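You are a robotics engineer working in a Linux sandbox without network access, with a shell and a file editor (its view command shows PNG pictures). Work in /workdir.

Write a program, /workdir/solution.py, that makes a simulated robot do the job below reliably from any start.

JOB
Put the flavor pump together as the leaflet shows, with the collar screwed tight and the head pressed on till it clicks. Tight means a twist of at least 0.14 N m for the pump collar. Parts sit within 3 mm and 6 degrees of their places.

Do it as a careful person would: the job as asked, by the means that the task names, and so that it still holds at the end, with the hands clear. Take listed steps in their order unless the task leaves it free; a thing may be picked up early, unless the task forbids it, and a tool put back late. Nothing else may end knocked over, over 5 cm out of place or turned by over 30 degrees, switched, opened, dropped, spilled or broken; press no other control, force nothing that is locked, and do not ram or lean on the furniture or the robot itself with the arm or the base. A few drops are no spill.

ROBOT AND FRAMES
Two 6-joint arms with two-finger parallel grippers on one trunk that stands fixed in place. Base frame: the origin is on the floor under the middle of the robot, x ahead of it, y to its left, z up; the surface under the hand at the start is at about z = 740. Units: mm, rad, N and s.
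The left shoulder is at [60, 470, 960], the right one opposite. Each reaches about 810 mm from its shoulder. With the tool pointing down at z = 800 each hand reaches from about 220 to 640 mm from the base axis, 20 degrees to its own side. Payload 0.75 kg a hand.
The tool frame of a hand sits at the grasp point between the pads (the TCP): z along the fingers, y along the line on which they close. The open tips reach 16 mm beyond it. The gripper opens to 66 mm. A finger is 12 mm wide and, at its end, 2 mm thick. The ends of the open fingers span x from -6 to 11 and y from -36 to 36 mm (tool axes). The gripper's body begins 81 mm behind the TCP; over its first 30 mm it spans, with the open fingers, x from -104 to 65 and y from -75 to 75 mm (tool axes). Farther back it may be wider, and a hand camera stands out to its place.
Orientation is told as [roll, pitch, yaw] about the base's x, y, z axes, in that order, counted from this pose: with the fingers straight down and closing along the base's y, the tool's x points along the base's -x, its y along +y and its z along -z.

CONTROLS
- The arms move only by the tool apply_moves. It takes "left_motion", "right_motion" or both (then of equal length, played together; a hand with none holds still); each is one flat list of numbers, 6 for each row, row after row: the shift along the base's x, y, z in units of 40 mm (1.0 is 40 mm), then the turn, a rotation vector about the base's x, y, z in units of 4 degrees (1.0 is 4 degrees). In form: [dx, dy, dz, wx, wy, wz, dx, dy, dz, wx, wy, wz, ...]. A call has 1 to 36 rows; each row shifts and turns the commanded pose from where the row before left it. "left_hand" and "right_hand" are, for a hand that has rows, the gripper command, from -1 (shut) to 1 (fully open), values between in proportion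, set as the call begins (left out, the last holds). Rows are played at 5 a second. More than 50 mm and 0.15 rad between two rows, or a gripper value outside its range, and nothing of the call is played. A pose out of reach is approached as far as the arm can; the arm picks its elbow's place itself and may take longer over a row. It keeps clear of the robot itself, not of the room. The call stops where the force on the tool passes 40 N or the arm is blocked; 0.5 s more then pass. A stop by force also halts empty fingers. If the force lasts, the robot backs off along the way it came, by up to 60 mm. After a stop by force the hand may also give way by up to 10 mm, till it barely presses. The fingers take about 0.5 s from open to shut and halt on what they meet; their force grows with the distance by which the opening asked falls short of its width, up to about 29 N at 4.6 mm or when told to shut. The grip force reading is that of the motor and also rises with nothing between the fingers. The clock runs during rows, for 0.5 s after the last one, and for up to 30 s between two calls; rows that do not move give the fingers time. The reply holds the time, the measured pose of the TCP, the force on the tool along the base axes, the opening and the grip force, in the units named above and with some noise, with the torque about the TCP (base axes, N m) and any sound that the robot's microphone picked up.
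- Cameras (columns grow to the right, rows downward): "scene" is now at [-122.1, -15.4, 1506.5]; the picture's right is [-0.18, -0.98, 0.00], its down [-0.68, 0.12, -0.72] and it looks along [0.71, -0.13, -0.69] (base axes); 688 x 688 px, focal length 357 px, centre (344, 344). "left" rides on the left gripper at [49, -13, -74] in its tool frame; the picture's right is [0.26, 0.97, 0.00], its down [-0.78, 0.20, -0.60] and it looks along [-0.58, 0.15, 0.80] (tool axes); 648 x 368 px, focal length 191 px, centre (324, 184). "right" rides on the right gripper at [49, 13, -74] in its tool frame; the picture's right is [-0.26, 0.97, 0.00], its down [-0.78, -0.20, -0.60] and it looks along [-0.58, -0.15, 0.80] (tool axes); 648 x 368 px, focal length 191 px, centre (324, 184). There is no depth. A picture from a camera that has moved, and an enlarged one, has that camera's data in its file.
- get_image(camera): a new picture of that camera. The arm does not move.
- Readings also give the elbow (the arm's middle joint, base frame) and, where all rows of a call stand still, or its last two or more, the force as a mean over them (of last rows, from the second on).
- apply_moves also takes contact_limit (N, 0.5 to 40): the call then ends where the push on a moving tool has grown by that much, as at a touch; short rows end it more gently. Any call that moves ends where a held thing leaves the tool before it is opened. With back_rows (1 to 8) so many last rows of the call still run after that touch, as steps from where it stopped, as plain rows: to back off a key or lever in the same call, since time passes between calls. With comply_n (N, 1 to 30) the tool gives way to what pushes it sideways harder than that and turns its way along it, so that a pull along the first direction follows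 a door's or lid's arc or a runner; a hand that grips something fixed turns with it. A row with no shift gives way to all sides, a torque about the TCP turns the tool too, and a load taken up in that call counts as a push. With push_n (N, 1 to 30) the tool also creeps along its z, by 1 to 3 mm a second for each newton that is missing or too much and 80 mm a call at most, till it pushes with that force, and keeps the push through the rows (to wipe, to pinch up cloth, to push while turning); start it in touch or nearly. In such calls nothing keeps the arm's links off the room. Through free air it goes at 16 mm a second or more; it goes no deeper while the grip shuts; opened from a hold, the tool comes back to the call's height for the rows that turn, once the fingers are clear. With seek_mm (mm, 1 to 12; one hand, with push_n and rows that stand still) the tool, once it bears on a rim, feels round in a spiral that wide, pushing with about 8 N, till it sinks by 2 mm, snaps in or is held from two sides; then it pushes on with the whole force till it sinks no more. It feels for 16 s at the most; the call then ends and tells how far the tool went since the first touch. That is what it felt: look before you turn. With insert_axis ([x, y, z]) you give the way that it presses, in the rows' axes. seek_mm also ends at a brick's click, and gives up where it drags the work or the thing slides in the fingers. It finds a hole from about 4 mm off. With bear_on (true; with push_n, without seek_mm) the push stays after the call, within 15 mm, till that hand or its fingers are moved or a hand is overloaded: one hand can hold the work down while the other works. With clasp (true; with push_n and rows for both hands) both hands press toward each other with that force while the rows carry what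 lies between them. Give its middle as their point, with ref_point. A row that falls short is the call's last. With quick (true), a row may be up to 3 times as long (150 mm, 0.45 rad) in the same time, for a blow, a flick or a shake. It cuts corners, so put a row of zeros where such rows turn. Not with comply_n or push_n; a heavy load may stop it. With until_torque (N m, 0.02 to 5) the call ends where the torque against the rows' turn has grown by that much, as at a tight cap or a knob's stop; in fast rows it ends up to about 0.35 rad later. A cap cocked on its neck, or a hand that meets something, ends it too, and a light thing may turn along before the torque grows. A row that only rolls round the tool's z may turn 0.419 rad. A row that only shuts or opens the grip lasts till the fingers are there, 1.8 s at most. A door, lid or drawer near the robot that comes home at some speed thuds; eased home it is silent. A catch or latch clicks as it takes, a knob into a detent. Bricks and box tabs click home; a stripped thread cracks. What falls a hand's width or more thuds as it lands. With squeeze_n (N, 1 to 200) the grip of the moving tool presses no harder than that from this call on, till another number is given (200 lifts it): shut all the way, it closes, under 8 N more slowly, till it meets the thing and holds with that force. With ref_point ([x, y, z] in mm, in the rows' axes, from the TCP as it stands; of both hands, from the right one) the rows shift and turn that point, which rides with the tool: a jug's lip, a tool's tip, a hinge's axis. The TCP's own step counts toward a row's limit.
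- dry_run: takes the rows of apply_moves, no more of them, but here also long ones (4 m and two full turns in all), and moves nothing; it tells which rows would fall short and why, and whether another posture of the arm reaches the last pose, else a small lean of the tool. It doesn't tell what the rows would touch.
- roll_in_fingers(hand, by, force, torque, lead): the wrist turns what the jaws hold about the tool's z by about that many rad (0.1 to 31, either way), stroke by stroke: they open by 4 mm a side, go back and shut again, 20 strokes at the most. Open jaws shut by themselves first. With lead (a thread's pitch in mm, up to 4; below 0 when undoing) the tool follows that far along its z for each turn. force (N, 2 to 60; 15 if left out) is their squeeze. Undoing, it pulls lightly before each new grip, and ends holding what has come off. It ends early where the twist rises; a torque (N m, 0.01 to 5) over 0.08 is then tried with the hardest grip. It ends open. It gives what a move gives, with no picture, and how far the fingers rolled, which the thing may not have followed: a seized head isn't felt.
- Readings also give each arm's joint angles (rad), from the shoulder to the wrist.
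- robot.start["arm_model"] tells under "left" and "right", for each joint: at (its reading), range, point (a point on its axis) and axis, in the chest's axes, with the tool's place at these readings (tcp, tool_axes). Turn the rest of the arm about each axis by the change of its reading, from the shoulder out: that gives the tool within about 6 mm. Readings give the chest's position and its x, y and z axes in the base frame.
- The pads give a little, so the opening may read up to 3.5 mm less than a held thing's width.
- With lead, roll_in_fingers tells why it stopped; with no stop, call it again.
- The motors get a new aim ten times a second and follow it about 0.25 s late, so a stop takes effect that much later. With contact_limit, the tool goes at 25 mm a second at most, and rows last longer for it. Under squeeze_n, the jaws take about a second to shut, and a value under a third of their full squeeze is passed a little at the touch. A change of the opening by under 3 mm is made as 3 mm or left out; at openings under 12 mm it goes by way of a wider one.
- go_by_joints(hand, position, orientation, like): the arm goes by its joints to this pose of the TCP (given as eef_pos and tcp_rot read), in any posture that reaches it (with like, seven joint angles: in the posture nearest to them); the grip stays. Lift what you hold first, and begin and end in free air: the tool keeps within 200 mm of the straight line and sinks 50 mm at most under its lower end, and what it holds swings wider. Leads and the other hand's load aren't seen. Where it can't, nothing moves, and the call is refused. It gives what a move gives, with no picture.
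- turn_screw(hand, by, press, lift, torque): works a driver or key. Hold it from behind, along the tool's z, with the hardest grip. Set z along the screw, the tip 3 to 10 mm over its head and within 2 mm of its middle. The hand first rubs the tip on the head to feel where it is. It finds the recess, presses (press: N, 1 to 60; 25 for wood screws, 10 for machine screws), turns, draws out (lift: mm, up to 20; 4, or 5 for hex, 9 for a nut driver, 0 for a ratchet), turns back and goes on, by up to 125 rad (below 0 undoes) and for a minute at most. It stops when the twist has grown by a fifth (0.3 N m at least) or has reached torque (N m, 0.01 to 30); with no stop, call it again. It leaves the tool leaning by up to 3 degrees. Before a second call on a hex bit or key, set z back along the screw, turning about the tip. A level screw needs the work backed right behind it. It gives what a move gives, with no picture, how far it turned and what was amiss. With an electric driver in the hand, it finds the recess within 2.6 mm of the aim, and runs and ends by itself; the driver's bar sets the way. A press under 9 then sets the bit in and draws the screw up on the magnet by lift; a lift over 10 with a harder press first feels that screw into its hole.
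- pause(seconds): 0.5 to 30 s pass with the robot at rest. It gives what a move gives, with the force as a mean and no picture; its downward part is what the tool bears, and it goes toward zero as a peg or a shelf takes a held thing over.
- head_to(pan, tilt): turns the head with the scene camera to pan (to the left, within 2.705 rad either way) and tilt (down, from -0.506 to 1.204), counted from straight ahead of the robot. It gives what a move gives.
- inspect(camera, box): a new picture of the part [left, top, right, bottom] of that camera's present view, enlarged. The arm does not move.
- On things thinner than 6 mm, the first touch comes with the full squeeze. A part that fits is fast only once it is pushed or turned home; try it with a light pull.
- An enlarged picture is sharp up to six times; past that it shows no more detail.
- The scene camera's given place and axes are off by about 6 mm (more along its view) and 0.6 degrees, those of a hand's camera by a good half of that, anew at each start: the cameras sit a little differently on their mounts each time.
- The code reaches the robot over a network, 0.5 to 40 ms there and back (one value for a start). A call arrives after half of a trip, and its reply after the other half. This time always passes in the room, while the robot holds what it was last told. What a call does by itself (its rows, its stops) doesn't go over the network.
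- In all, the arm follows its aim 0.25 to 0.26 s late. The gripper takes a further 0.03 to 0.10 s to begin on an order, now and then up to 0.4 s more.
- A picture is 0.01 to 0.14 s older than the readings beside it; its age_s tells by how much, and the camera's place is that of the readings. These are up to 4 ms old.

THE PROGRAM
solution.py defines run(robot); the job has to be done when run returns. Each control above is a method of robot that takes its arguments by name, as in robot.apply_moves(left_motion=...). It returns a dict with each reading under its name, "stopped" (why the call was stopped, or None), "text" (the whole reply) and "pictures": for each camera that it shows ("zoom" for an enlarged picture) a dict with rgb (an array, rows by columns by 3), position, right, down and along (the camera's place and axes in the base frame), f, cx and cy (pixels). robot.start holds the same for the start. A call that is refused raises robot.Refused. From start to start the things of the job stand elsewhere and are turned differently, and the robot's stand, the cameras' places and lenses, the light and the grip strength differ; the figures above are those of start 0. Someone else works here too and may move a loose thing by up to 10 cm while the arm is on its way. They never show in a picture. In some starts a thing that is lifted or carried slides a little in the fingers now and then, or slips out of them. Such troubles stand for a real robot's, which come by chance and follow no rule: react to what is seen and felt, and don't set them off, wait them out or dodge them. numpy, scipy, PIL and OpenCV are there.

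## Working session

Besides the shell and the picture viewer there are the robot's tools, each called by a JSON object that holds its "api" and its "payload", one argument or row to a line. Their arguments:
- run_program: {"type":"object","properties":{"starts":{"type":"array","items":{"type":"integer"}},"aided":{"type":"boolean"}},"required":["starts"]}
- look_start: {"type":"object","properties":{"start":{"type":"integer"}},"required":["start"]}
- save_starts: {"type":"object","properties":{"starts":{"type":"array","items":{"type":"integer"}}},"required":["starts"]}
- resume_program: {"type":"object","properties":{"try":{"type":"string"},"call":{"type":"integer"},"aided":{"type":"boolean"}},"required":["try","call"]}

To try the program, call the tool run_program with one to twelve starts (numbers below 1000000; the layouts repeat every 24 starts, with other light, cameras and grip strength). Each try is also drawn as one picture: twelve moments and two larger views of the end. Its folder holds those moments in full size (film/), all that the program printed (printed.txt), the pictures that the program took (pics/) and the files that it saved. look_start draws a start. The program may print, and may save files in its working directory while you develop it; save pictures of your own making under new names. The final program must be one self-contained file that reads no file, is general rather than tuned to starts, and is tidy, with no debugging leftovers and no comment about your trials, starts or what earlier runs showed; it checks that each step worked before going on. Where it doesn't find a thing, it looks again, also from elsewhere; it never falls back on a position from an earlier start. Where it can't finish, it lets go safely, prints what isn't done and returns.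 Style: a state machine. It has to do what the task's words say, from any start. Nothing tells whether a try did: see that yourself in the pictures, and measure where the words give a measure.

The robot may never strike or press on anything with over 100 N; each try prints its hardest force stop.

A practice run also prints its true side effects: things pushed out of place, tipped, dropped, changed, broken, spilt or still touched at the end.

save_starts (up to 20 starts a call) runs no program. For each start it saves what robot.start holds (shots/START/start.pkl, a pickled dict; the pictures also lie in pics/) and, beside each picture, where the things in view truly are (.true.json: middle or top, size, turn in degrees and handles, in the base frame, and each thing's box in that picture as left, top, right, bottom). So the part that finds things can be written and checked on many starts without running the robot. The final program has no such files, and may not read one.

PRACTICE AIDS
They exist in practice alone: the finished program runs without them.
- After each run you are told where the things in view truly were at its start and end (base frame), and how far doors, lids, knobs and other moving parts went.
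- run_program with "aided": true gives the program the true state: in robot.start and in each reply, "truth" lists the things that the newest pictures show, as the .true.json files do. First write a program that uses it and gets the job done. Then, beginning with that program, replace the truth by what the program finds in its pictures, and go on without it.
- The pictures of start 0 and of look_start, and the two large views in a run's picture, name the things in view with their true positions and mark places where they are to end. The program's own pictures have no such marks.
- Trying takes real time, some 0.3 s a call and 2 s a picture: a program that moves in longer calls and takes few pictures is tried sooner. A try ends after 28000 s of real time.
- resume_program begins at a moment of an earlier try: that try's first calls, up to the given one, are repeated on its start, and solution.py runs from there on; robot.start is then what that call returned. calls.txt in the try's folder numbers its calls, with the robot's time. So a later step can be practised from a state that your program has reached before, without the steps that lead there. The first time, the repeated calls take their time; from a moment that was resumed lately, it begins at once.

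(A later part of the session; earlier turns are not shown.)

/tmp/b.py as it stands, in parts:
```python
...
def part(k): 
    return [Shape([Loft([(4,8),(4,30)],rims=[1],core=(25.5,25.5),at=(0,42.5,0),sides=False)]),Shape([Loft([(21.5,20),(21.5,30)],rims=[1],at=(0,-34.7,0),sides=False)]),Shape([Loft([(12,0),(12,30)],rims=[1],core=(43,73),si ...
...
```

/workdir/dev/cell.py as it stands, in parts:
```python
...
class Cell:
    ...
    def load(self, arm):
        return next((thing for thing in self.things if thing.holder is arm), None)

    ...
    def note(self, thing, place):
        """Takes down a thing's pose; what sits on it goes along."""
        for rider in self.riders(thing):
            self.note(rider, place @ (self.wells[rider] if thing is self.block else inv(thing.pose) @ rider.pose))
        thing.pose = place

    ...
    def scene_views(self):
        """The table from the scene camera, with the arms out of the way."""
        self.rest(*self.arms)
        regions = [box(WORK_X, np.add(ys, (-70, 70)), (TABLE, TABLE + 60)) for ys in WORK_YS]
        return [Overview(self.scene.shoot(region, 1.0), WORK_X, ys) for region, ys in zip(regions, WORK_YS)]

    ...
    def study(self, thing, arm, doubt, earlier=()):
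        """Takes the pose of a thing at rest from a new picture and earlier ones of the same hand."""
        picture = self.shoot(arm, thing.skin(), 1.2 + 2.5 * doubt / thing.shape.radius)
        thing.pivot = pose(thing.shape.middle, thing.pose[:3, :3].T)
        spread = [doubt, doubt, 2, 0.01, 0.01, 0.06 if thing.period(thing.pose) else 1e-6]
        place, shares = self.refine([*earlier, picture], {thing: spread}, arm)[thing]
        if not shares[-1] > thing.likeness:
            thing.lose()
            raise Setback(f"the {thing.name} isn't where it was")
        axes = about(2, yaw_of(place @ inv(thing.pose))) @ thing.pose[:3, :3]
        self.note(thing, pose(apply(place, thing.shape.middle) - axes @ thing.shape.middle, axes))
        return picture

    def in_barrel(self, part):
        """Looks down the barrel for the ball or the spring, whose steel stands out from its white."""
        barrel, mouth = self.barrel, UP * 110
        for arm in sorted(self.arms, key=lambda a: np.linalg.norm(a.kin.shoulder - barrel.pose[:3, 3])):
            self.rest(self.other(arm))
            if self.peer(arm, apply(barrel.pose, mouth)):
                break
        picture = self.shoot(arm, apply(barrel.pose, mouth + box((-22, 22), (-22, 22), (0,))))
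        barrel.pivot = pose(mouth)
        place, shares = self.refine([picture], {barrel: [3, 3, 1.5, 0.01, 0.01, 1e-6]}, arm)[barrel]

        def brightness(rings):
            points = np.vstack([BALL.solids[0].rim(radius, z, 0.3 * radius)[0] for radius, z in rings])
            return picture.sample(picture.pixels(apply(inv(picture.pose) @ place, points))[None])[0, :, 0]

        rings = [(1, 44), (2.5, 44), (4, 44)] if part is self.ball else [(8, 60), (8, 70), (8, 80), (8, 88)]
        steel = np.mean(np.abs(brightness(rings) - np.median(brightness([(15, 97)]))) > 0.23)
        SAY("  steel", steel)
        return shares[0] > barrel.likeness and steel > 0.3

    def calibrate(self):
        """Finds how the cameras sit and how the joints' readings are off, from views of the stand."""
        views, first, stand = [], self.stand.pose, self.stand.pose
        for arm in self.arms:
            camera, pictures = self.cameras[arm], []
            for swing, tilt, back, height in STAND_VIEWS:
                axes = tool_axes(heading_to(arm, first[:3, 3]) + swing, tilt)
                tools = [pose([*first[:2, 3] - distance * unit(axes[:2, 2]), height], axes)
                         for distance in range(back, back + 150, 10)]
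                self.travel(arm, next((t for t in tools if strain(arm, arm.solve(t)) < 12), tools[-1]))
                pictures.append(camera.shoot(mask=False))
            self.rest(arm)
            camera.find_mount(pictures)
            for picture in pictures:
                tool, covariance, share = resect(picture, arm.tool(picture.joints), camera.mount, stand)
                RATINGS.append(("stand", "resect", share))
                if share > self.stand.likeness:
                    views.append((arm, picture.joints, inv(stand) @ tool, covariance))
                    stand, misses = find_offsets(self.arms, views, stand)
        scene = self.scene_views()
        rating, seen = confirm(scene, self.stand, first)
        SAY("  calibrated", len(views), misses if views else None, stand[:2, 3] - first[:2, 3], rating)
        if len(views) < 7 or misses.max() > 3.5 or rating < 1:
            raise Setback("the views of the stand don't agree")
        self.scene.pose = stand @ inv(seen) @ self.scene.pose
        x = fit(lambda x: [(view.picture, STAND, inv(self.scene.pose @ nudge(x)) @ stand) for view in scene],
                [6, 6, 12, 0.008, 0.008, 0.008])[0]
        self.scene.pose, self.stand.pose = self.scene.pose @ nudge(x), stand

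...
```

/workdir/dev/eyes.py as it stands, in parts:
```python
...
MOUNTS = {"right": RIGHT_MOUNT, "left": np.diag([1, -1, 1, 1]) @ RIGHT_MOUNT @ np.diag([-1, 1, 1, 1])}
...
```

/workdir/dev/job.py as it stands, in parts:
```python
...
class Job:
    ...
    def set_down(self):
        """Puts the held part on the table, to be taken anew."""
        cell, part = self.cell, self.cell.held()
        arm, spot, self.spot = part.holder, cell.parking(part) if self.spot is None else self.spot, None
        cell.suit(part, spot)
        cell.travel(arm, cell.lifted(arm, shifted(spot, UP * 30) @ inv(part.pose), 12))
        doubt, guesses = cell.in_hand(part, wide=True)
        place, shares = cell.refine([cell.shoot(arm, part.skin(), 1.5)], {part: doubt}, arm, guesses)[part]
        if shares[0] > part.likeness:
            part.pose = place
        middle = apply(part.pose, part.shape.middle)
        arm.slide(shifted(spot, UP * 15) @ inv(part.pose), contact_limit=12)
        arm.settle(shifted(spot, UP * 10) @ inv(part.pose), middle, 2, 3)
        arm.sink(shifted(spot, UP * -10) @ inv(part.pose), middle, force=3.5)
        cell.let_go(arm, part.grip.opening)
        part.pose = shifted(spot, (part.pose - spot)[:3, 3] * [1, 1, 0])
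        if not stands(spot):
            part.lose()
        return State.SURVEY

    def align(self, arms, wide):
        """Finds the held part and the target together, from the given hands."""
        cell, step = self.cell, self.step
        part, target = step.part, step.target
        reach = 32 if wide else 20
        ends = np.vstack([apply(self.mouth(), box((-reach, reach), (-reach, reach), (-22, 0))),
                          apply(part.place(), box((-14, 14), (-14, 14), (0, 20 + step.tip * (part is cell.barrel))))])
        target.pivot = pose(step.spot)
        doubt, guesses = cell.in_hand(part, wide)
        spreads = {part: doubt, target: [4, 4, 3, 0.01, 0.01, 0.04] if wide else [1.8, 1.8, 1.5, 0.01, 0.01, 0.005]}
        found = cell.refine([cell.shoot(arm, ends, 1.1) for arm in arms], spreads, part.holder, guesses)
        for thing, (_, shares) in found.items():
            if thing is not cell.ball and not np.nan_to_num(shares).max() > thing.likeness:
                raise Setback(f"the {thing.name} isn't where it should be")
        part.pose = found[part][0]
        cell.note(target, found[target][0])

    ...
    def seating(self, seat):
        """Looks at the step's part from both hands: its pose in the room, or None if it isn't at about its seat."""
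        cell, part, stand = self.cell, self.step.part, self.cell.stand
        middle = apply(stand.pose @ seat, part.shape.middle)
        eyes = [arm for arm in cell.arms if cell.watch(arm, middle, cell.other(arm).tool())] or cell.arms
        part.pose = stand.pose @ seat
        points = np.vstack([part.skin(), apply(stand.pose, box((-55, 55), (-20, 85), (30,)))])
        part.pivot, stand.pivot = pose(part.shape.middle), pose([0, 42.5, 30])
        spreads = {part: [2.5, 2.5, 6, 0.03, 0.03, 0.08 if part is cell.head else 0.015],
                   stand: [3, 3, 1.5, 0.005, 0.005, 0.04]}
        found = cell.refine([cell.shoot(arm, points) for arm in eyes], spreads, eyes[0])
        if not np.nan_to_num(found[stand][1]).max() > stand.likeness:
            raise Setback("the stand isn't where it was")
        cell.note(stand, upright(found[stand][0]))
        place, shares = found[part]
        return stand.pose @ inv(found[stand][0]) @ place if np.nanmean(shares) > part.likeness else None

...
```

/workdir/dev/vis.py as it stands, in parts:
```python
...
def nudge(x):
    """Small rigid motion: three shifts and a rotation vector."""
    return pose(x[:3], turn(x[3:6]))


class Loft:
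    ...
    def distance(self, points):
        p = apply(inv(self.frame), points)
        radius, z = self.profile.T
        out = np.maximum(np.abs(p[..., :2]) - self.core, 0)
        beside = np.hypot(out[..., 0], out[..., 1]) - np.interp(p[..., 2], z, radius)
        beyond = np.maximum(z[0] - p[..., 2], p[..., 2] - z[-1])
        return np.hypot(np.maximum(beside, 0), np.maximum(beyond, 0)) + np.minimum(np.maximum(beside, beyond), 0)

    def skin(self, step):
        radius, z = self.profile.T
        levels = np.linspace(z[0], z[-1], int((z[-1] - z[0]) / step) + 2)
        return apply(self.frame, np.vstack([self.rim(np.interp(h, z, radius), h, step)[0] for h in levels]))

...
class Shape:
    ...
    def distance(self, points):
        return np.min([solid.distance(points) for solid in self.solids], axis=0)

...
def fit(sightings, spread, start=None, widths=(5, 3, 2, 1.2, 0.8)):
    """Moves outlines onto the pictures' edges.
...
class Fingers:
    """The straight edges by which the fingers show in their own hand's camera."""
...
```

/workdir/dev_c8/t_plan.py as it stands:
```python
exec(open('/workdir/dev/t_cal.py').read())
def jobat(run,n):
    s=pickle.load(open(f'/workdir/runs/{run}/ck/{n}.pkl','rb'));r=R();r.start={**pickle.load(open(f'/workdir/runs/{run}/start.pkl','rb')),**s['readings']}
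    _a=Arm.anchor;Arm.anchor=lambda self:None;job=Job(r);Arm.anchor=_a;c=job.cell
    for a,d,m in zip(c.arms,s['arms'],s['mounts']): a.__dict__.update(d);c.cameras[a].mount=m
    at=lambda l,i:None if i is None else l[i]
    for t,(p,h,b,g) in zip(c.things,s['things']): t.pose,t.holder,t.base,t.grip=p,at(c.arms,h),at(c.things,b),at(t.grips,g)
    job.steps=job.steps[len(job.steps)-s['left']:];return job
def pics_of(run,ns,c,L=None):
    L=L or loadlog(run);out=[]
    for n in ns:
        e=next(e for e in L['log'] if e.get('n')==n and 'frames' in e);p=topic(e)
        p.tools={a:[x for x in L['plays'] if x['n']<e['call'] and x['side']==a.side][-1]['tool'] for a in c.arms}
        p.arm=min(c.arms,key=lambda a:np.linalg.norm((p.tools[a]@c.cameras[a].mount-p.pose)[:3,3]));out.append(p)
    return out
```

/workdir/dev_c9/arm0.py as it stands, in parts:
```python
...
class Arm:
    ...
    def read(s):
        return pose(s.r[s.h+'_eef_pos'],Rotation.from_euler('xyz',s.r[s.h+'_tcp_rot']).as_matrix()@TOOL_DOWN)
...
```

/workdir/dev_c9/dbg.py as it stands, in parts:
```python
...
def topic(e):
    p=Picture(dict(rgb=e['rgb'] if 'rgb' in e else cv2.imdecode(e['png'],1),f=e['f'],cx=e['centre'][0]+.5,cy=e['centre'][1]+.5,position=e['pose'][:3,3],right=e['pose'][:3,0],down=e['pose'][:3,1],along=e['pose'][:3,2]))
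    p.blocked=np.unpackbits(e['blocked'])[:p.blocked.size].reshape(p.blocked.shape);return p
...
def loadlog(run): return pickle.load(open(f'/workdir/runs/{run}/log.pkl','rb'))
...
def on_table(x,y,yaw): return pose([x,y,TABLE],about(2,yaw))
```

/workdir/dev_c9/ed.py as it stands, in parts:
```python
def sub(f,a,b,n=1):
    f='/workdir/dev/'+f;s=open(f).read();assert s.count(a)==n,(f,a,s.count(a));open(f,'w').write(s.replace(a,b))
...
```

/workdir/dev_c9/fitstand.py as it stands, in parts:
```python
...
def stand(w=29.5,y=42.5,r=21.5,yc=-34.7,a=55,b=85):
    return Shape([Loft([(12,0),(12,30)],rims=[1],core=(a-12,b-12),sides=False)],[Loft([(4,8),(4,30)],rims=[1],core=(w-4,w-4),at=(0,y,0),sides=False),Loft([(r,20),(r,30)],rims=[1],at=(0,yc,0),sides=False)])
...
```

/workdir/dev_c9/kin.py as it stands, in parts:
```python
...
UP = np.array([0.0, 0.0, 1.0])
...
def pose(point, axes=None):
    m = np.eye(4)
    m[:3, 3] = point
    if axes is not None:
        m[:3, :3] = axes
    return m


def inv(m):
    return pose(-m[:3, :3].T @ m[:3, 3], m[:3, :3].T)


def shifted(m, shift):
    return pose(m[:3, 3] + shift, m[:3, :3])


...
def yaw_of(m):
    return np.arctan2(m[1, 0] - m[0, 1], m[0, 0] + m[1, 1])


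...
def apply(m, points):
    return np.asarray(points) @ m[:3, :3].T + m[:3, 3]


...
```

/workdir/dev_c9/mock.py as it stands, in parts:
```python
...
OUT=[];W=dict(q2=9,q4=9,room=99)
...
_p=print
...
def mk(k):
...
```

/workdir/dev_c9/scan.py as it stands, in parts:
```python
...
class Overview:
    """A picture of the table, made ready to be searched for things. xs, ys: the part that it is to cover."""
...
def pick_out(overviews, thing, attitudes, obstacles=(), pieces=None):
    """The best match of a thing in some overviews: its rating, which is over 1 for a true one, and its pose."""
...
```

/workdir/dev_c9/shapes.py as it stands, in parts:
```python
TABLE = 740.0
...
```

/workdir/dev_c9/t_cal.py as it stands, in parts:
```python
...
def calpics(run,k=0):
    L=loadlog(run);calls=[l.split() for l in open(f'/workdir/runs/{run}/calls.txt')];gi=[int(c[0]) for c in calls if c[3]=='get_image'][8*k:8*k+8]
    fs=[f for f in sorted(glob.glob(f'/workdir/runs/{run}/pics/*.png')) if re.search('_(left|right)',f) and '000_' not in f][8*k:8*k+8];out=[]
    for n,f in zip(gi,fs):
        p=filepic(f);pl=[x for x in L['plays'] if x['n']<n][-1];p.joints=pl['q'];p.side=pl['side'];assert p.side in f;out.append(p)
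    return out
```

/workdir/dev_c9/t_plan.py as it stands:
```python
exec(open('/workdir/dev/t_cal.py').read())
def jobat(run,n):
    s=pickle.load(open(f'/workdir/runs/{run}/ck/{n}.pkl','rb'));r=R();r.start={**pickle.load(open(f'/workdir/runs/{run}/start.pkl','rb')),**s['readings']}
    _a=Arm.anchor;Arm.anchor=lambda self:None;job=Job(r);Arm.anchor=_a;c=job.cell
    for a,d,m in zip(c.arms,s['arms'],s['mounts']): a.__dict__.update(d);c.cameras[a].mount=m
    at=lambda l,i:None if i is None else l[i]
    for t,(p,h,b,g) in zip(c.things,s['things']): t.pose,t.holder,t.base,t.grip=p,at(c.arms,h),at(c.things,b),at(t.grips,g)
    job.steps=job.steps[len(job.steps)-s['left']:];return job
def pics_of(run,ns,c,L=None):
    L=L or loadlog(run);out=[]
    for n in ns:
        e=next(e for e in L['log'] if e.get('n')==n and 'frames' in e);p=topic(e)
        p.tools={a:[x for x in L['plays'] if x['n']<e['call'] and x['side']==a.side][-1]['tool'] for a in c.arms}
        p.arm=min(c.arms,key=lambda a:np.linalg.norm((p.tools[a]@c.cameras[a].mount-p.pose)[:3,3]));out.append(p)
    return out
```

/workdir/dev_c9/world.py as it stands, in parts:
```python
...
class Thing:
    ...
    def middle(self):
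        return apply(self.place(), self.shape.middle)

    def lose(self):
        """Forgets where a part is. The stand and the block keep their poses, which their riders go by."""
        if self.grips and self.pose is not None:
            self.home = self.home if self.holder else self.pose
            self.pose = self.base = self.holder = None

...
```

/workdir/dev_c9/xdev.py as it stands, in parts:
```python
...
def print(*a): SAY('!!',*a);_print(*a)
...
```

```bash
cd /workdir/dev; cat ed.py; cat > /tmp/e.py <<'E'
exec(open('/workdir/dev/ed.py').read())
sub('world.py','''    def lose(self):
        """Forgets where a part is.''','''    def shows(self, share, expected=True):
        """Whether that share of its outline will do; less is asked where the thing is expected with good reason."""
        return bool(share > self.likeness * (0.8 if expected else 1))

    def lose(self):
        """Forgets where a part is.''',1)
sub('cell.py','if not shares[-1] > thing.likeness:','if not thing.shows(shares[-1], expected=doubt < 3):',1)
sub('cell.py','return shares[0] > barrel.likeness and steel > 0.3','return barrel.shows(shares[0]) and steel > 0.3',1)
sub('cell.py','if share > self.stand.likeness:','if self.stand.shows(share, expected=False):',1)
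sub('job.py','if shares[0] > part.likeness:','if part.shows(shares[0], expected=False):',1)
sub('job.py','if thing is not cell.ball and not np.nan_to_num(shares).max() > thing.likeness:','if thing is not cell.ball and not thing.shows(np.nan_to_num(shares).max(), thing is target or not wide):',1)
sub('job.py','if not np.nan_to_num(found[stand][1]).max() > stand.likeness:','if not stand.shows(np.nan_to_num(found[stand][1]).max()):',1)
sub('job.py','if np.nanmean(shares) > part.likeness else None','if part.shows(np.nanmean(shares)) else None',1)
sub('cell.py','''    def calibrate(self):
''','''    def level(self):
        """Corrects the scene camera's height by the size at which the stand shows in it."""
        attitudes = [turned for z in range(-30, 31, 10) for turned in self.stand.attitudes(pose(UP * z), np.radians(5))]
        rating, place = pick_out(self.scene_views(), self.stand, attitudes)
        SAY("  levelled", rating, place[:3, 3] if rating else None)
        if rating > 1:
            self.scene.pose = shifted(self.scene.pose, UP * (TABLE - place[2, 3]))

    def calibrate(self):
''',1)
sub('job.py','''    def calibrate(self):
        if self.cell.survey''','''    def calibrate(self):
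        self.cell.level()
        if self.cell.survey''',1)
E
python3 /tmp/e.py; cat > t_lev.py <<'E'
exec(open('/workdir/dev/t_plan.py').read())
for run in sys.argv[1:]:
    cks=sorted(int(os.path.basename(f)[:-4]) for f in glob.glob(f'/workdir/runs/{run}/ck/*.pkl'))
    s0,s1=(pickle.load(open(f'/workdir/runs/{run}/ck/{k}.pkl','rb')) for k in cks[:2])
    job=jobat(run,cks[0]);c=job.cell;L=loadlog(run)
    es=[e for e in L['log'] if e['tag']=='overview'][0:3]
    def views():
        out=[]
        for e in es:
            p=topic(e);p.pose=c.scene.pose;out.append(Overview(p,*e['args']))
        return out
    c.scene_views=views;t0=time.time();c.level();dt=time.time()-t0
    r,p=pick_out(views(),c.stand,c.stand.attitudes(np.eye(4),np.radians(5)))
    print(run,'%.1fs'%dt,'rating %.2f'%r,(p-s1['things'][0][0])[:3,3],(c.scene.pose-s1['scene'])[:3,3])
E
python3 t_lev.py 045_start268 043_start228 028_start77 045_start267 045_start271 045_start273 045_start251 045_start274
```

```text
def sub(f,a,b,n=1):
    f='/workdir/dev/'+f;s=open(f).read();assert s.count(a)==n,(f,a,s.count(a));open(f,'w').write(s.replace(a,b))
def swap(f,first,until,new):
    """replace from the text first up to (not including) the text until"""
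    f='/workdir/dev/'+f;s=open(f).read();assert s.count(first)==1,(f,first,s.count(first));i=s.index(first);j=len(s) if until is None else s.index(until,i+1);open(f,'w').write(s[:i]+new+s[j:])
  levelled 1.94 [505.97 -22.65 720.  ]
045_start268 12.5s rating 1.95 [-1.82 -6.52  0.  ] [  1.09 -15.74   2.17]
  levelled 1.74 [484.95 -73.95 730.  ]
043_start228 13.0s rating 1.74 [ 4.67 10.74  0.  ] [ 8.06  5.15 -5.05]
  levelled 1.58 [518.59 -67.89 710.  ]
028_start77 12.4s rating 1.58 [-1.77 -0.45  0.  ] [-10.19  -8.84  17.26]
  levelled 1.74 [541.82 -48.   720.  ]
045_start267 11.7s rating 1.74 [12.5  -0.56  0.  ] [5.07 0.33 6.51]
  levelled 1.68 [496.48 -35.89 720.  ]
045_start271 12.9s rating 1.69 [-4.13 -6.22  0.  ] [-9.39  1.28 10.14]
  levelled 1.76 [566.58 -58.05 740.  ]
045_start273 13.6s rating 1.76 [-1.66 -5.59  0.  ] [-3.16 -0.09 -1.45]
  levelled 1.72 [561.95 -57.39 740.  ]
045_start251 13.7s rating 1.72 [-9.38 -6.72  0.  ] [-13.42  -6.05   1.49]
  levelled 1.53 [484.99 -39.2  730.  ]
045_start274 12.7s rating 1.53 [12.67  3.8   0.  ] [-1.11  1.76  9.71]
```

```bash
cd /workdir/dev; cat mock.py; cat mini.py; cat > t_mount.py <<'E'
exec(open('/workdir/dev/t_plan.py').read())
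for run in sys.argv[1:]:
    cks=sorted(int(os.path.basename(f)[:-4]) for f in glob.glob(f'/workdir/runs/{run}/ck/*.pkl'))
    s1=pickle.load(open(f'/workdir/runs/{run}/ck/{cks[1]}.pkl','rb'));ps=calpics(run);out=[]
    for k,side in enumerate(('left','right')):
        pics=[p for p in ps if p.side==side];f=Fingers(66)
        x,_,sh=fit(lambda x:[(p,f,inv(s1['mounts'][k]@nudge(x))) for p in pics],[.3]*3+[.001]*3,None,(1.2,.8))
        out.append('%.2f %s'%(sh.mean(),(inv(MOUNTS[side])@s1['mounts'][k])[:3,3]))
    print(run,*out)
E
python3 t_mount.py $(cd ../runs; ls -d 045_* 040_* 032_*) | sort -k2 | cut -c1-100
```

```text
exec(open('/workdir/dev/dbg.py').read())
class R:
    class Refused(Exception): pass
OUT=[];W=dict(q2=9,q4=9,room=99)
def _anchor(s):
    s.way=np.zeros(6)
    if not hasattr(s,'q'): s.q=np.delete(s.reading('joint angles'),2);s.g=66
Arm.anchor=_anchor;Arm.joints=lambda s:s.q.copy();Arm.gap=lambda s:s.g;Arm.park=Arm.relax=lambda s:None
def _follow(s,path,speed=1,**k):
    for q in path:
        if q[2]<W['q2']: W['q2'],W['w2']=q[2],W['state']
        if q[4]<W['q4']: W['q4'],W['w4']=q[4],W['state']
    s.q=path[-1];return True
Arm.follow=_follow
def _settle(s,goal,*a,**k): s.slide(goal);return 0.0
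Arm.settle=Arm.sink=_settle;Arm.bear_down=lambda *a:True;Arm.push=lambda s:0
def _grip(s,gap,**k):
    s.g=gap if gap else (45 if W['state'].startswith('SCREW') else W['width'])-2
    s.link.readings[s.side+'_torque']=[0,0,0.5 if W['n']>4 else 0];W['n']+=W['state'].startswith('SCREW');return s.g
Arm.grip=_grip
_take=Cell.take
def _tk(c,plan): W['width']=plan.grip.width;return _take(c,plan)
Cell.take=_tk
Cell.shoot=lambda *a:None
Cell.refine=lambda s,pics,spreads,lead,g=():{t:(t.pose,np.ones(len(pics))) for t in spreads}
Cell.survey=lambda s,*a:s.rest(*s.arms) or [];Cell.calibrate=lambda s:None
def SAY(*a):
    if a[0]=='  plan': OUT.append('%s %s%.0f/%.0f%s'%(a[1].split()[-1][:3],a[2][0].upper(),a[3],a[4],'*' if len(a[6]) else ''))
    if a[0]=='  swing': OUT.append('sw %s%.0f/%.0f/%.0f'%(a[1][0].upper(),a[2],a[3],a[4][0]-a[4][1]))
def ENTER(job,state): W['state']=state.name+' '+(job.step.part.name if job.steps else '')
def _inb(c,part):
    for arm in sorted(c.arms, key=lambda a: np.linalg.norm(a.kin.shoulder - c.barrel.pose[:3, 3])):
        c.rest(c.other(arm))
        if c.peer(arm,apply(c.barrel.pose,UP*110)): return True
    OUT.append('nopeer');return True
Cell.in_barrel=_inb
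_w=Cell.watch
def _watch(*a):
    ok=_w(*a)
    if not ok: OUT.append('nowatch')
    return ok
Cell.watch=_watch
_p=print
def print(*a):
    if 'put together' not in a[0]: OUT.append('<%s: %s>'%(W['state'],a[0][:60]))
def mk(k):
    r=R();r.start=pickle.load(open(f'/workdir/shots/{k}/start.pkl','rb'));job=Job(r);c=job.cell;T={}
    for f in glob.glob(f'/workdir/shots/{k}/pics/*.true.json'):
        j=json.load(open(f));j=j if isinstance(j,list) else j['things'];T.update({t['name']:t for t in j})
    for t in c.things[:7]:
        if NAMES[t.name] in T:
            u=T[NAMES[t.name]];c.note(t,on_table(*u['centre'][:2],np.radians(u['yaw']))@pose([0,32.3*(t is c.head),0]))
        else: c.note(t,on_table(*dict(collar=(540,230),cup=(420,130),jar=(620,170),head=(400,-200)).get(t.name,(400,-100)),0));OUT.append('?'+t.name)
    return job
if __name__=='__main__':
  MOST_SETBACKS=1
  for k in [int(a) for a in sys.argv[1:]]:
    OUT.clear();W.update(q2=9,q4=9,n=0,state='');job=W['job']=mk(k);t0=time.time();job.run()
    _p(k,' | '.join(OUT),'q2 %.2f %s q4 %.2f %s'%(W['q2'],W['w2'],W['q4'],W['w4']),'%.0fs'%(time.time()-t0))
import numpy as np, pickle, os, time
from scipy.spatial.transform import Rotation as Rot
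np.set_printoptions(precision=2,suppress=True,linewidth=160)
R0=np.diag([-1.,1,-1])
def rot_of(r,h): return Rot.from_euler('xyz',r[h+'_tcp_rot']).as_matrix()@R0
def tool(yaw,tilt,roll=0):
    return Rot.from_euler('ZY',[yaw,-tilt],degrees=True).as_matrix()@R0@Rot.from_euler('z',roll,degrees=True).as_matrix()
class Arm:
    def __init__(s,robot,h):
        s.robot=robot;s.h=h;s.r=robot.start
        s.p=np.array(s.r[h+'_eef_pos']);s.R=rot_of(s.r,h)
    def go(s,p,R=None,step=20,astep=5,hold=2,verbose=True,**kw):
        p=np.array(p,float);R=s.R if R is None else R
        d=p-s.p;w=Rot.from_matrix(R@s.R.T).as_rotvec(degrees=True)
        n=int(max(1,np.ceil(np.linalg.norm(d)/step),np.ceil(np.linalg.norm(w)/astep)))
        rows=[list(d/40/n)+list(w/4/n)]*n+[[0]*6]*hold
        while rows:
            s.r=s.robot.apply_moves(**{s.h+'_motion':[float(x) for r in rows[:36] for x in r]},**kw)
            rows=rows[36:]
        s.p=p;s.R=R
        if verbose:s.show()
        return s.r
    def show(s):
        r=s.r;h=s.h
        print(h,'t',r['clock'],'cmd',s.p,'err',np.array(r[h+'_eef_pos'])-s.p,'rerr',Rot.from_matrix(rot_of(r,h)@s.R.T).as_rotvec(degrees=True),'F',r[h+'_wrist_force'],'q',r[h+'_joint angles'],'gap',r[h+'_finger_gap'],r['stopped'],list(r.get('pictures',{})))
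def proj(c,p):
    d=np.array(p)-c['position'];z=d@c['along']
    return np.array([c['cx']+c['f']*(d@c['right'])/z,c['cy']+c['f']*(d@c['down'])/z])
def zoom(robot,cam,c,p,half):
    u=proj(c,p)
    return robot.inspect(camera=cam,box=[int(u[0]-half),int(u[1]-half),int(u[0]+half),int(u[1]+half)])
032_start133 0.88 [-1.39 -1.96 -1.24] 0.93 [ 2.77 -0.57  1.73]
032_start132 0.89 [ 0.7  -0.36  3.42] 0.93 [-1.4  -1.92  1.84]
040_start202 0.90 [ 0.62  2.03 -6.94] 0.91 [-2.92  1.64  2.03]
040_start205 0.90 [ 1.81  1.21 -1.21] 0.93 [ 1.   -0.83  0.11]
032_start131 0.90 [ 2.79 -0.55  3.56] 0.92 [-3.9  -0.21  7.4 ]
045_start269 0.90 [-1.29  1.96  4.06] 0.92 [2.47 0.03 4.72]
040_start204 0.90 [-1.66 -5.45  6.19] 0.92 [0.74 2.28 6.68]
032_start130 0.90 [0.26 1.64 0.38] 0.92 [-4.97  0.52  2.08]
032_start78 0.90 [3.52 2.02 4.57] 0.91 [-0.65  1.38 -3.13]
032_start35 0.91 [ 0.26  4.26 -0.34] 0.94 [ 0.07  2.   -2.93]
045_start251 0.91 [ 0.3  -2.62  0.74] 0.92 [1.95 4.1  1.39]
045_start297 0.91 [ 1.06 -1.13 -3.11] 0.92 [ 2.2  -1.33  0.4 ]
045_start268 0.91 [ 2.46  2.94 -3.41] 0.93 [ 1.33  0.22 -1.96]
045_start274 0.91 [ 3.04  0.36 -1.01] 0.91 [-0.26  0.15 -2.52]
040_start203 0.91 [-2.09  2.03 -3.59] 0.92 [-0.85  0.76 -1.5 ]
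040_start218 0.92 [ 0.57  2.5  -7.46] 0.93 [-0.23 -1.48 -0.03]
045_start273 0.92 [ 2.3  -2.11  5.24] 0.90 [1.93 0.86 2.59]
045_start267 0.92 [ 5.57 -1.14 -2.69] 0.93 [-3.48  0.04  2.81]
040_start220 0.92 [-0.12  0.7   7.4 ] 0.92 [ 1.57 -1.03  3.45]
045_start272 0.92 [-0.34  0.59  1.33] 0.94 [-1.34 -0.55  3.  ]
045_start270 0.92 [0.31 1.63 0.79] 0.94 [1.01 3.37 7.76]
040_start224 0.93 [ 0.05 -0.69  8.42] 0.94 [ 2.8   2.67 -1.43]
032_start129 0.93 [ 0.09  2.33 -0.93] 0.94 [-3.8  -0.53 12.16]
045_start271 0.93 [ 1.1  -2.06  0.91] 0.91 [2.62 3.19 5.88]
032_start100 0.93 [-1.38  0.64 -4.18] 0.94 [0.36 4.2  6.55]
040_start222 0.93 [-2.54 -1.61 -7.57] 0.93 [ 0.39  1.43 -1.78]
032_start128 0.93 [0.06 2.19 3.05] 0.89 [ 3.54 -1.14 -0.06]
040_start241 0.94 [ 5.71  0.92 -4.75] 0.92 [ 0.01  1.57 -0.47]
032_start73 0.94 [-3.89 -0.53 -3.73] 0.92 [-1.67 -0.77  1.17]
040_start240 0.95 [ 4.73 -0.19  3.99] 0.93 [-3.1   0.78  3.07]
```

```bash
cd /workdir/dev; cat > t_rand.py <<'E'
import sys
src=open('/workdir/dev/mock.py').read().split("if __name__")[0];exec(src)
P={}
for k in range(14):
    job=mk(k)
    for t in job.cell.things[:7]: P.setdefault(t.name,[]).append([*t.middle()[:2],np.degrees(yaw_of(t.pose))])
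    if len(sys.argv)<2:
        ts=job.cell.things[:7];_p(k,'min gap %.0f'%min(a.shape.distance(apply(inv(a.pose),b.skin())).min() for a in ts for b in ts if a is not b),OUT);OUT.clear()
P={k:np.array(v) for k,v in P.items()}
if len(sys.argv)<2:
    for k,v in P.items(): _p(k,v.min(0),v.max(0))
MOST_SETBACKS=1
for seed in range(*map(int,sys.argv[1:3])) if len(sys.argv)>2 else ():
    rng=np.random.default_rng(seed);job=W['job']=mk(0);c=job.cell;ts=c.things[:7]
    while True:
        for t in ts:
            v=P[t.name][rng.integers(14)]+rng.uniform(-1,1,3)*[22,22,0];v[2]=rng.uniform(P[t.name][:,2].min()-4,P[t.name][:,2].max()+4)
            c.note(t,on_table(*v[:2],np.radians(v[2]))@pose(-t.shape.middle*[1,1,0]))
        if min(a.shape.distance(apply(inv(a.pose),b.skin())).min() for a in ts for b in ts if a is not b)>22 and max(t.skin()[:,0].max() for t in ts)<730: break
    lay=' '.join('%s %d,%d,%d'%(t.name.split()[-1][:3],*t.middle()[:2],np.degrees(yaw_of(t.pose))) for t in ts)
    OUT.clear();W.update(q2=9,q4=9,n=0,state='');job.run()
    _p(seed,'FAIL' if job.steps else 'ok',' | '.join(OUT),'q2 %.2f q4 %.2f'%(W['q2'],W['q4']),'::',lay,flush=True)
E
python3 t_rand.py; nproc
```

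```text
0 min gap 33 []
1 min gap 37 []
2 min gap 50 []
3 min gap 44 []
4 min gap 48 []
5 min gap 26 []
6 min gap 37 []
7 min gap 38 []
8 min gap 60 []
9 min gap 33 []
10 min gap -12 ['?drying block']
11 min gap 39 []
12 min gap 27 []
13 min gap 22 []
stand [ 477.  -82. -124.] [569.   1. -60.]
drying block [ 400. -303. -109.] [ 634. -100.    0.]
collar [ 471.   91. -126.] [661. 266. -69.]
head [ 352.   -356.99  -40.  ] [ 491.   -221.99   17.  ]
dose ring [ 347. -231. -130.] [565. -75. -59.]
jar [477.  62. -99.] [669. 132. -50.]
cup [ 360.   34. -121.] [540. 189. -63.]
2
```

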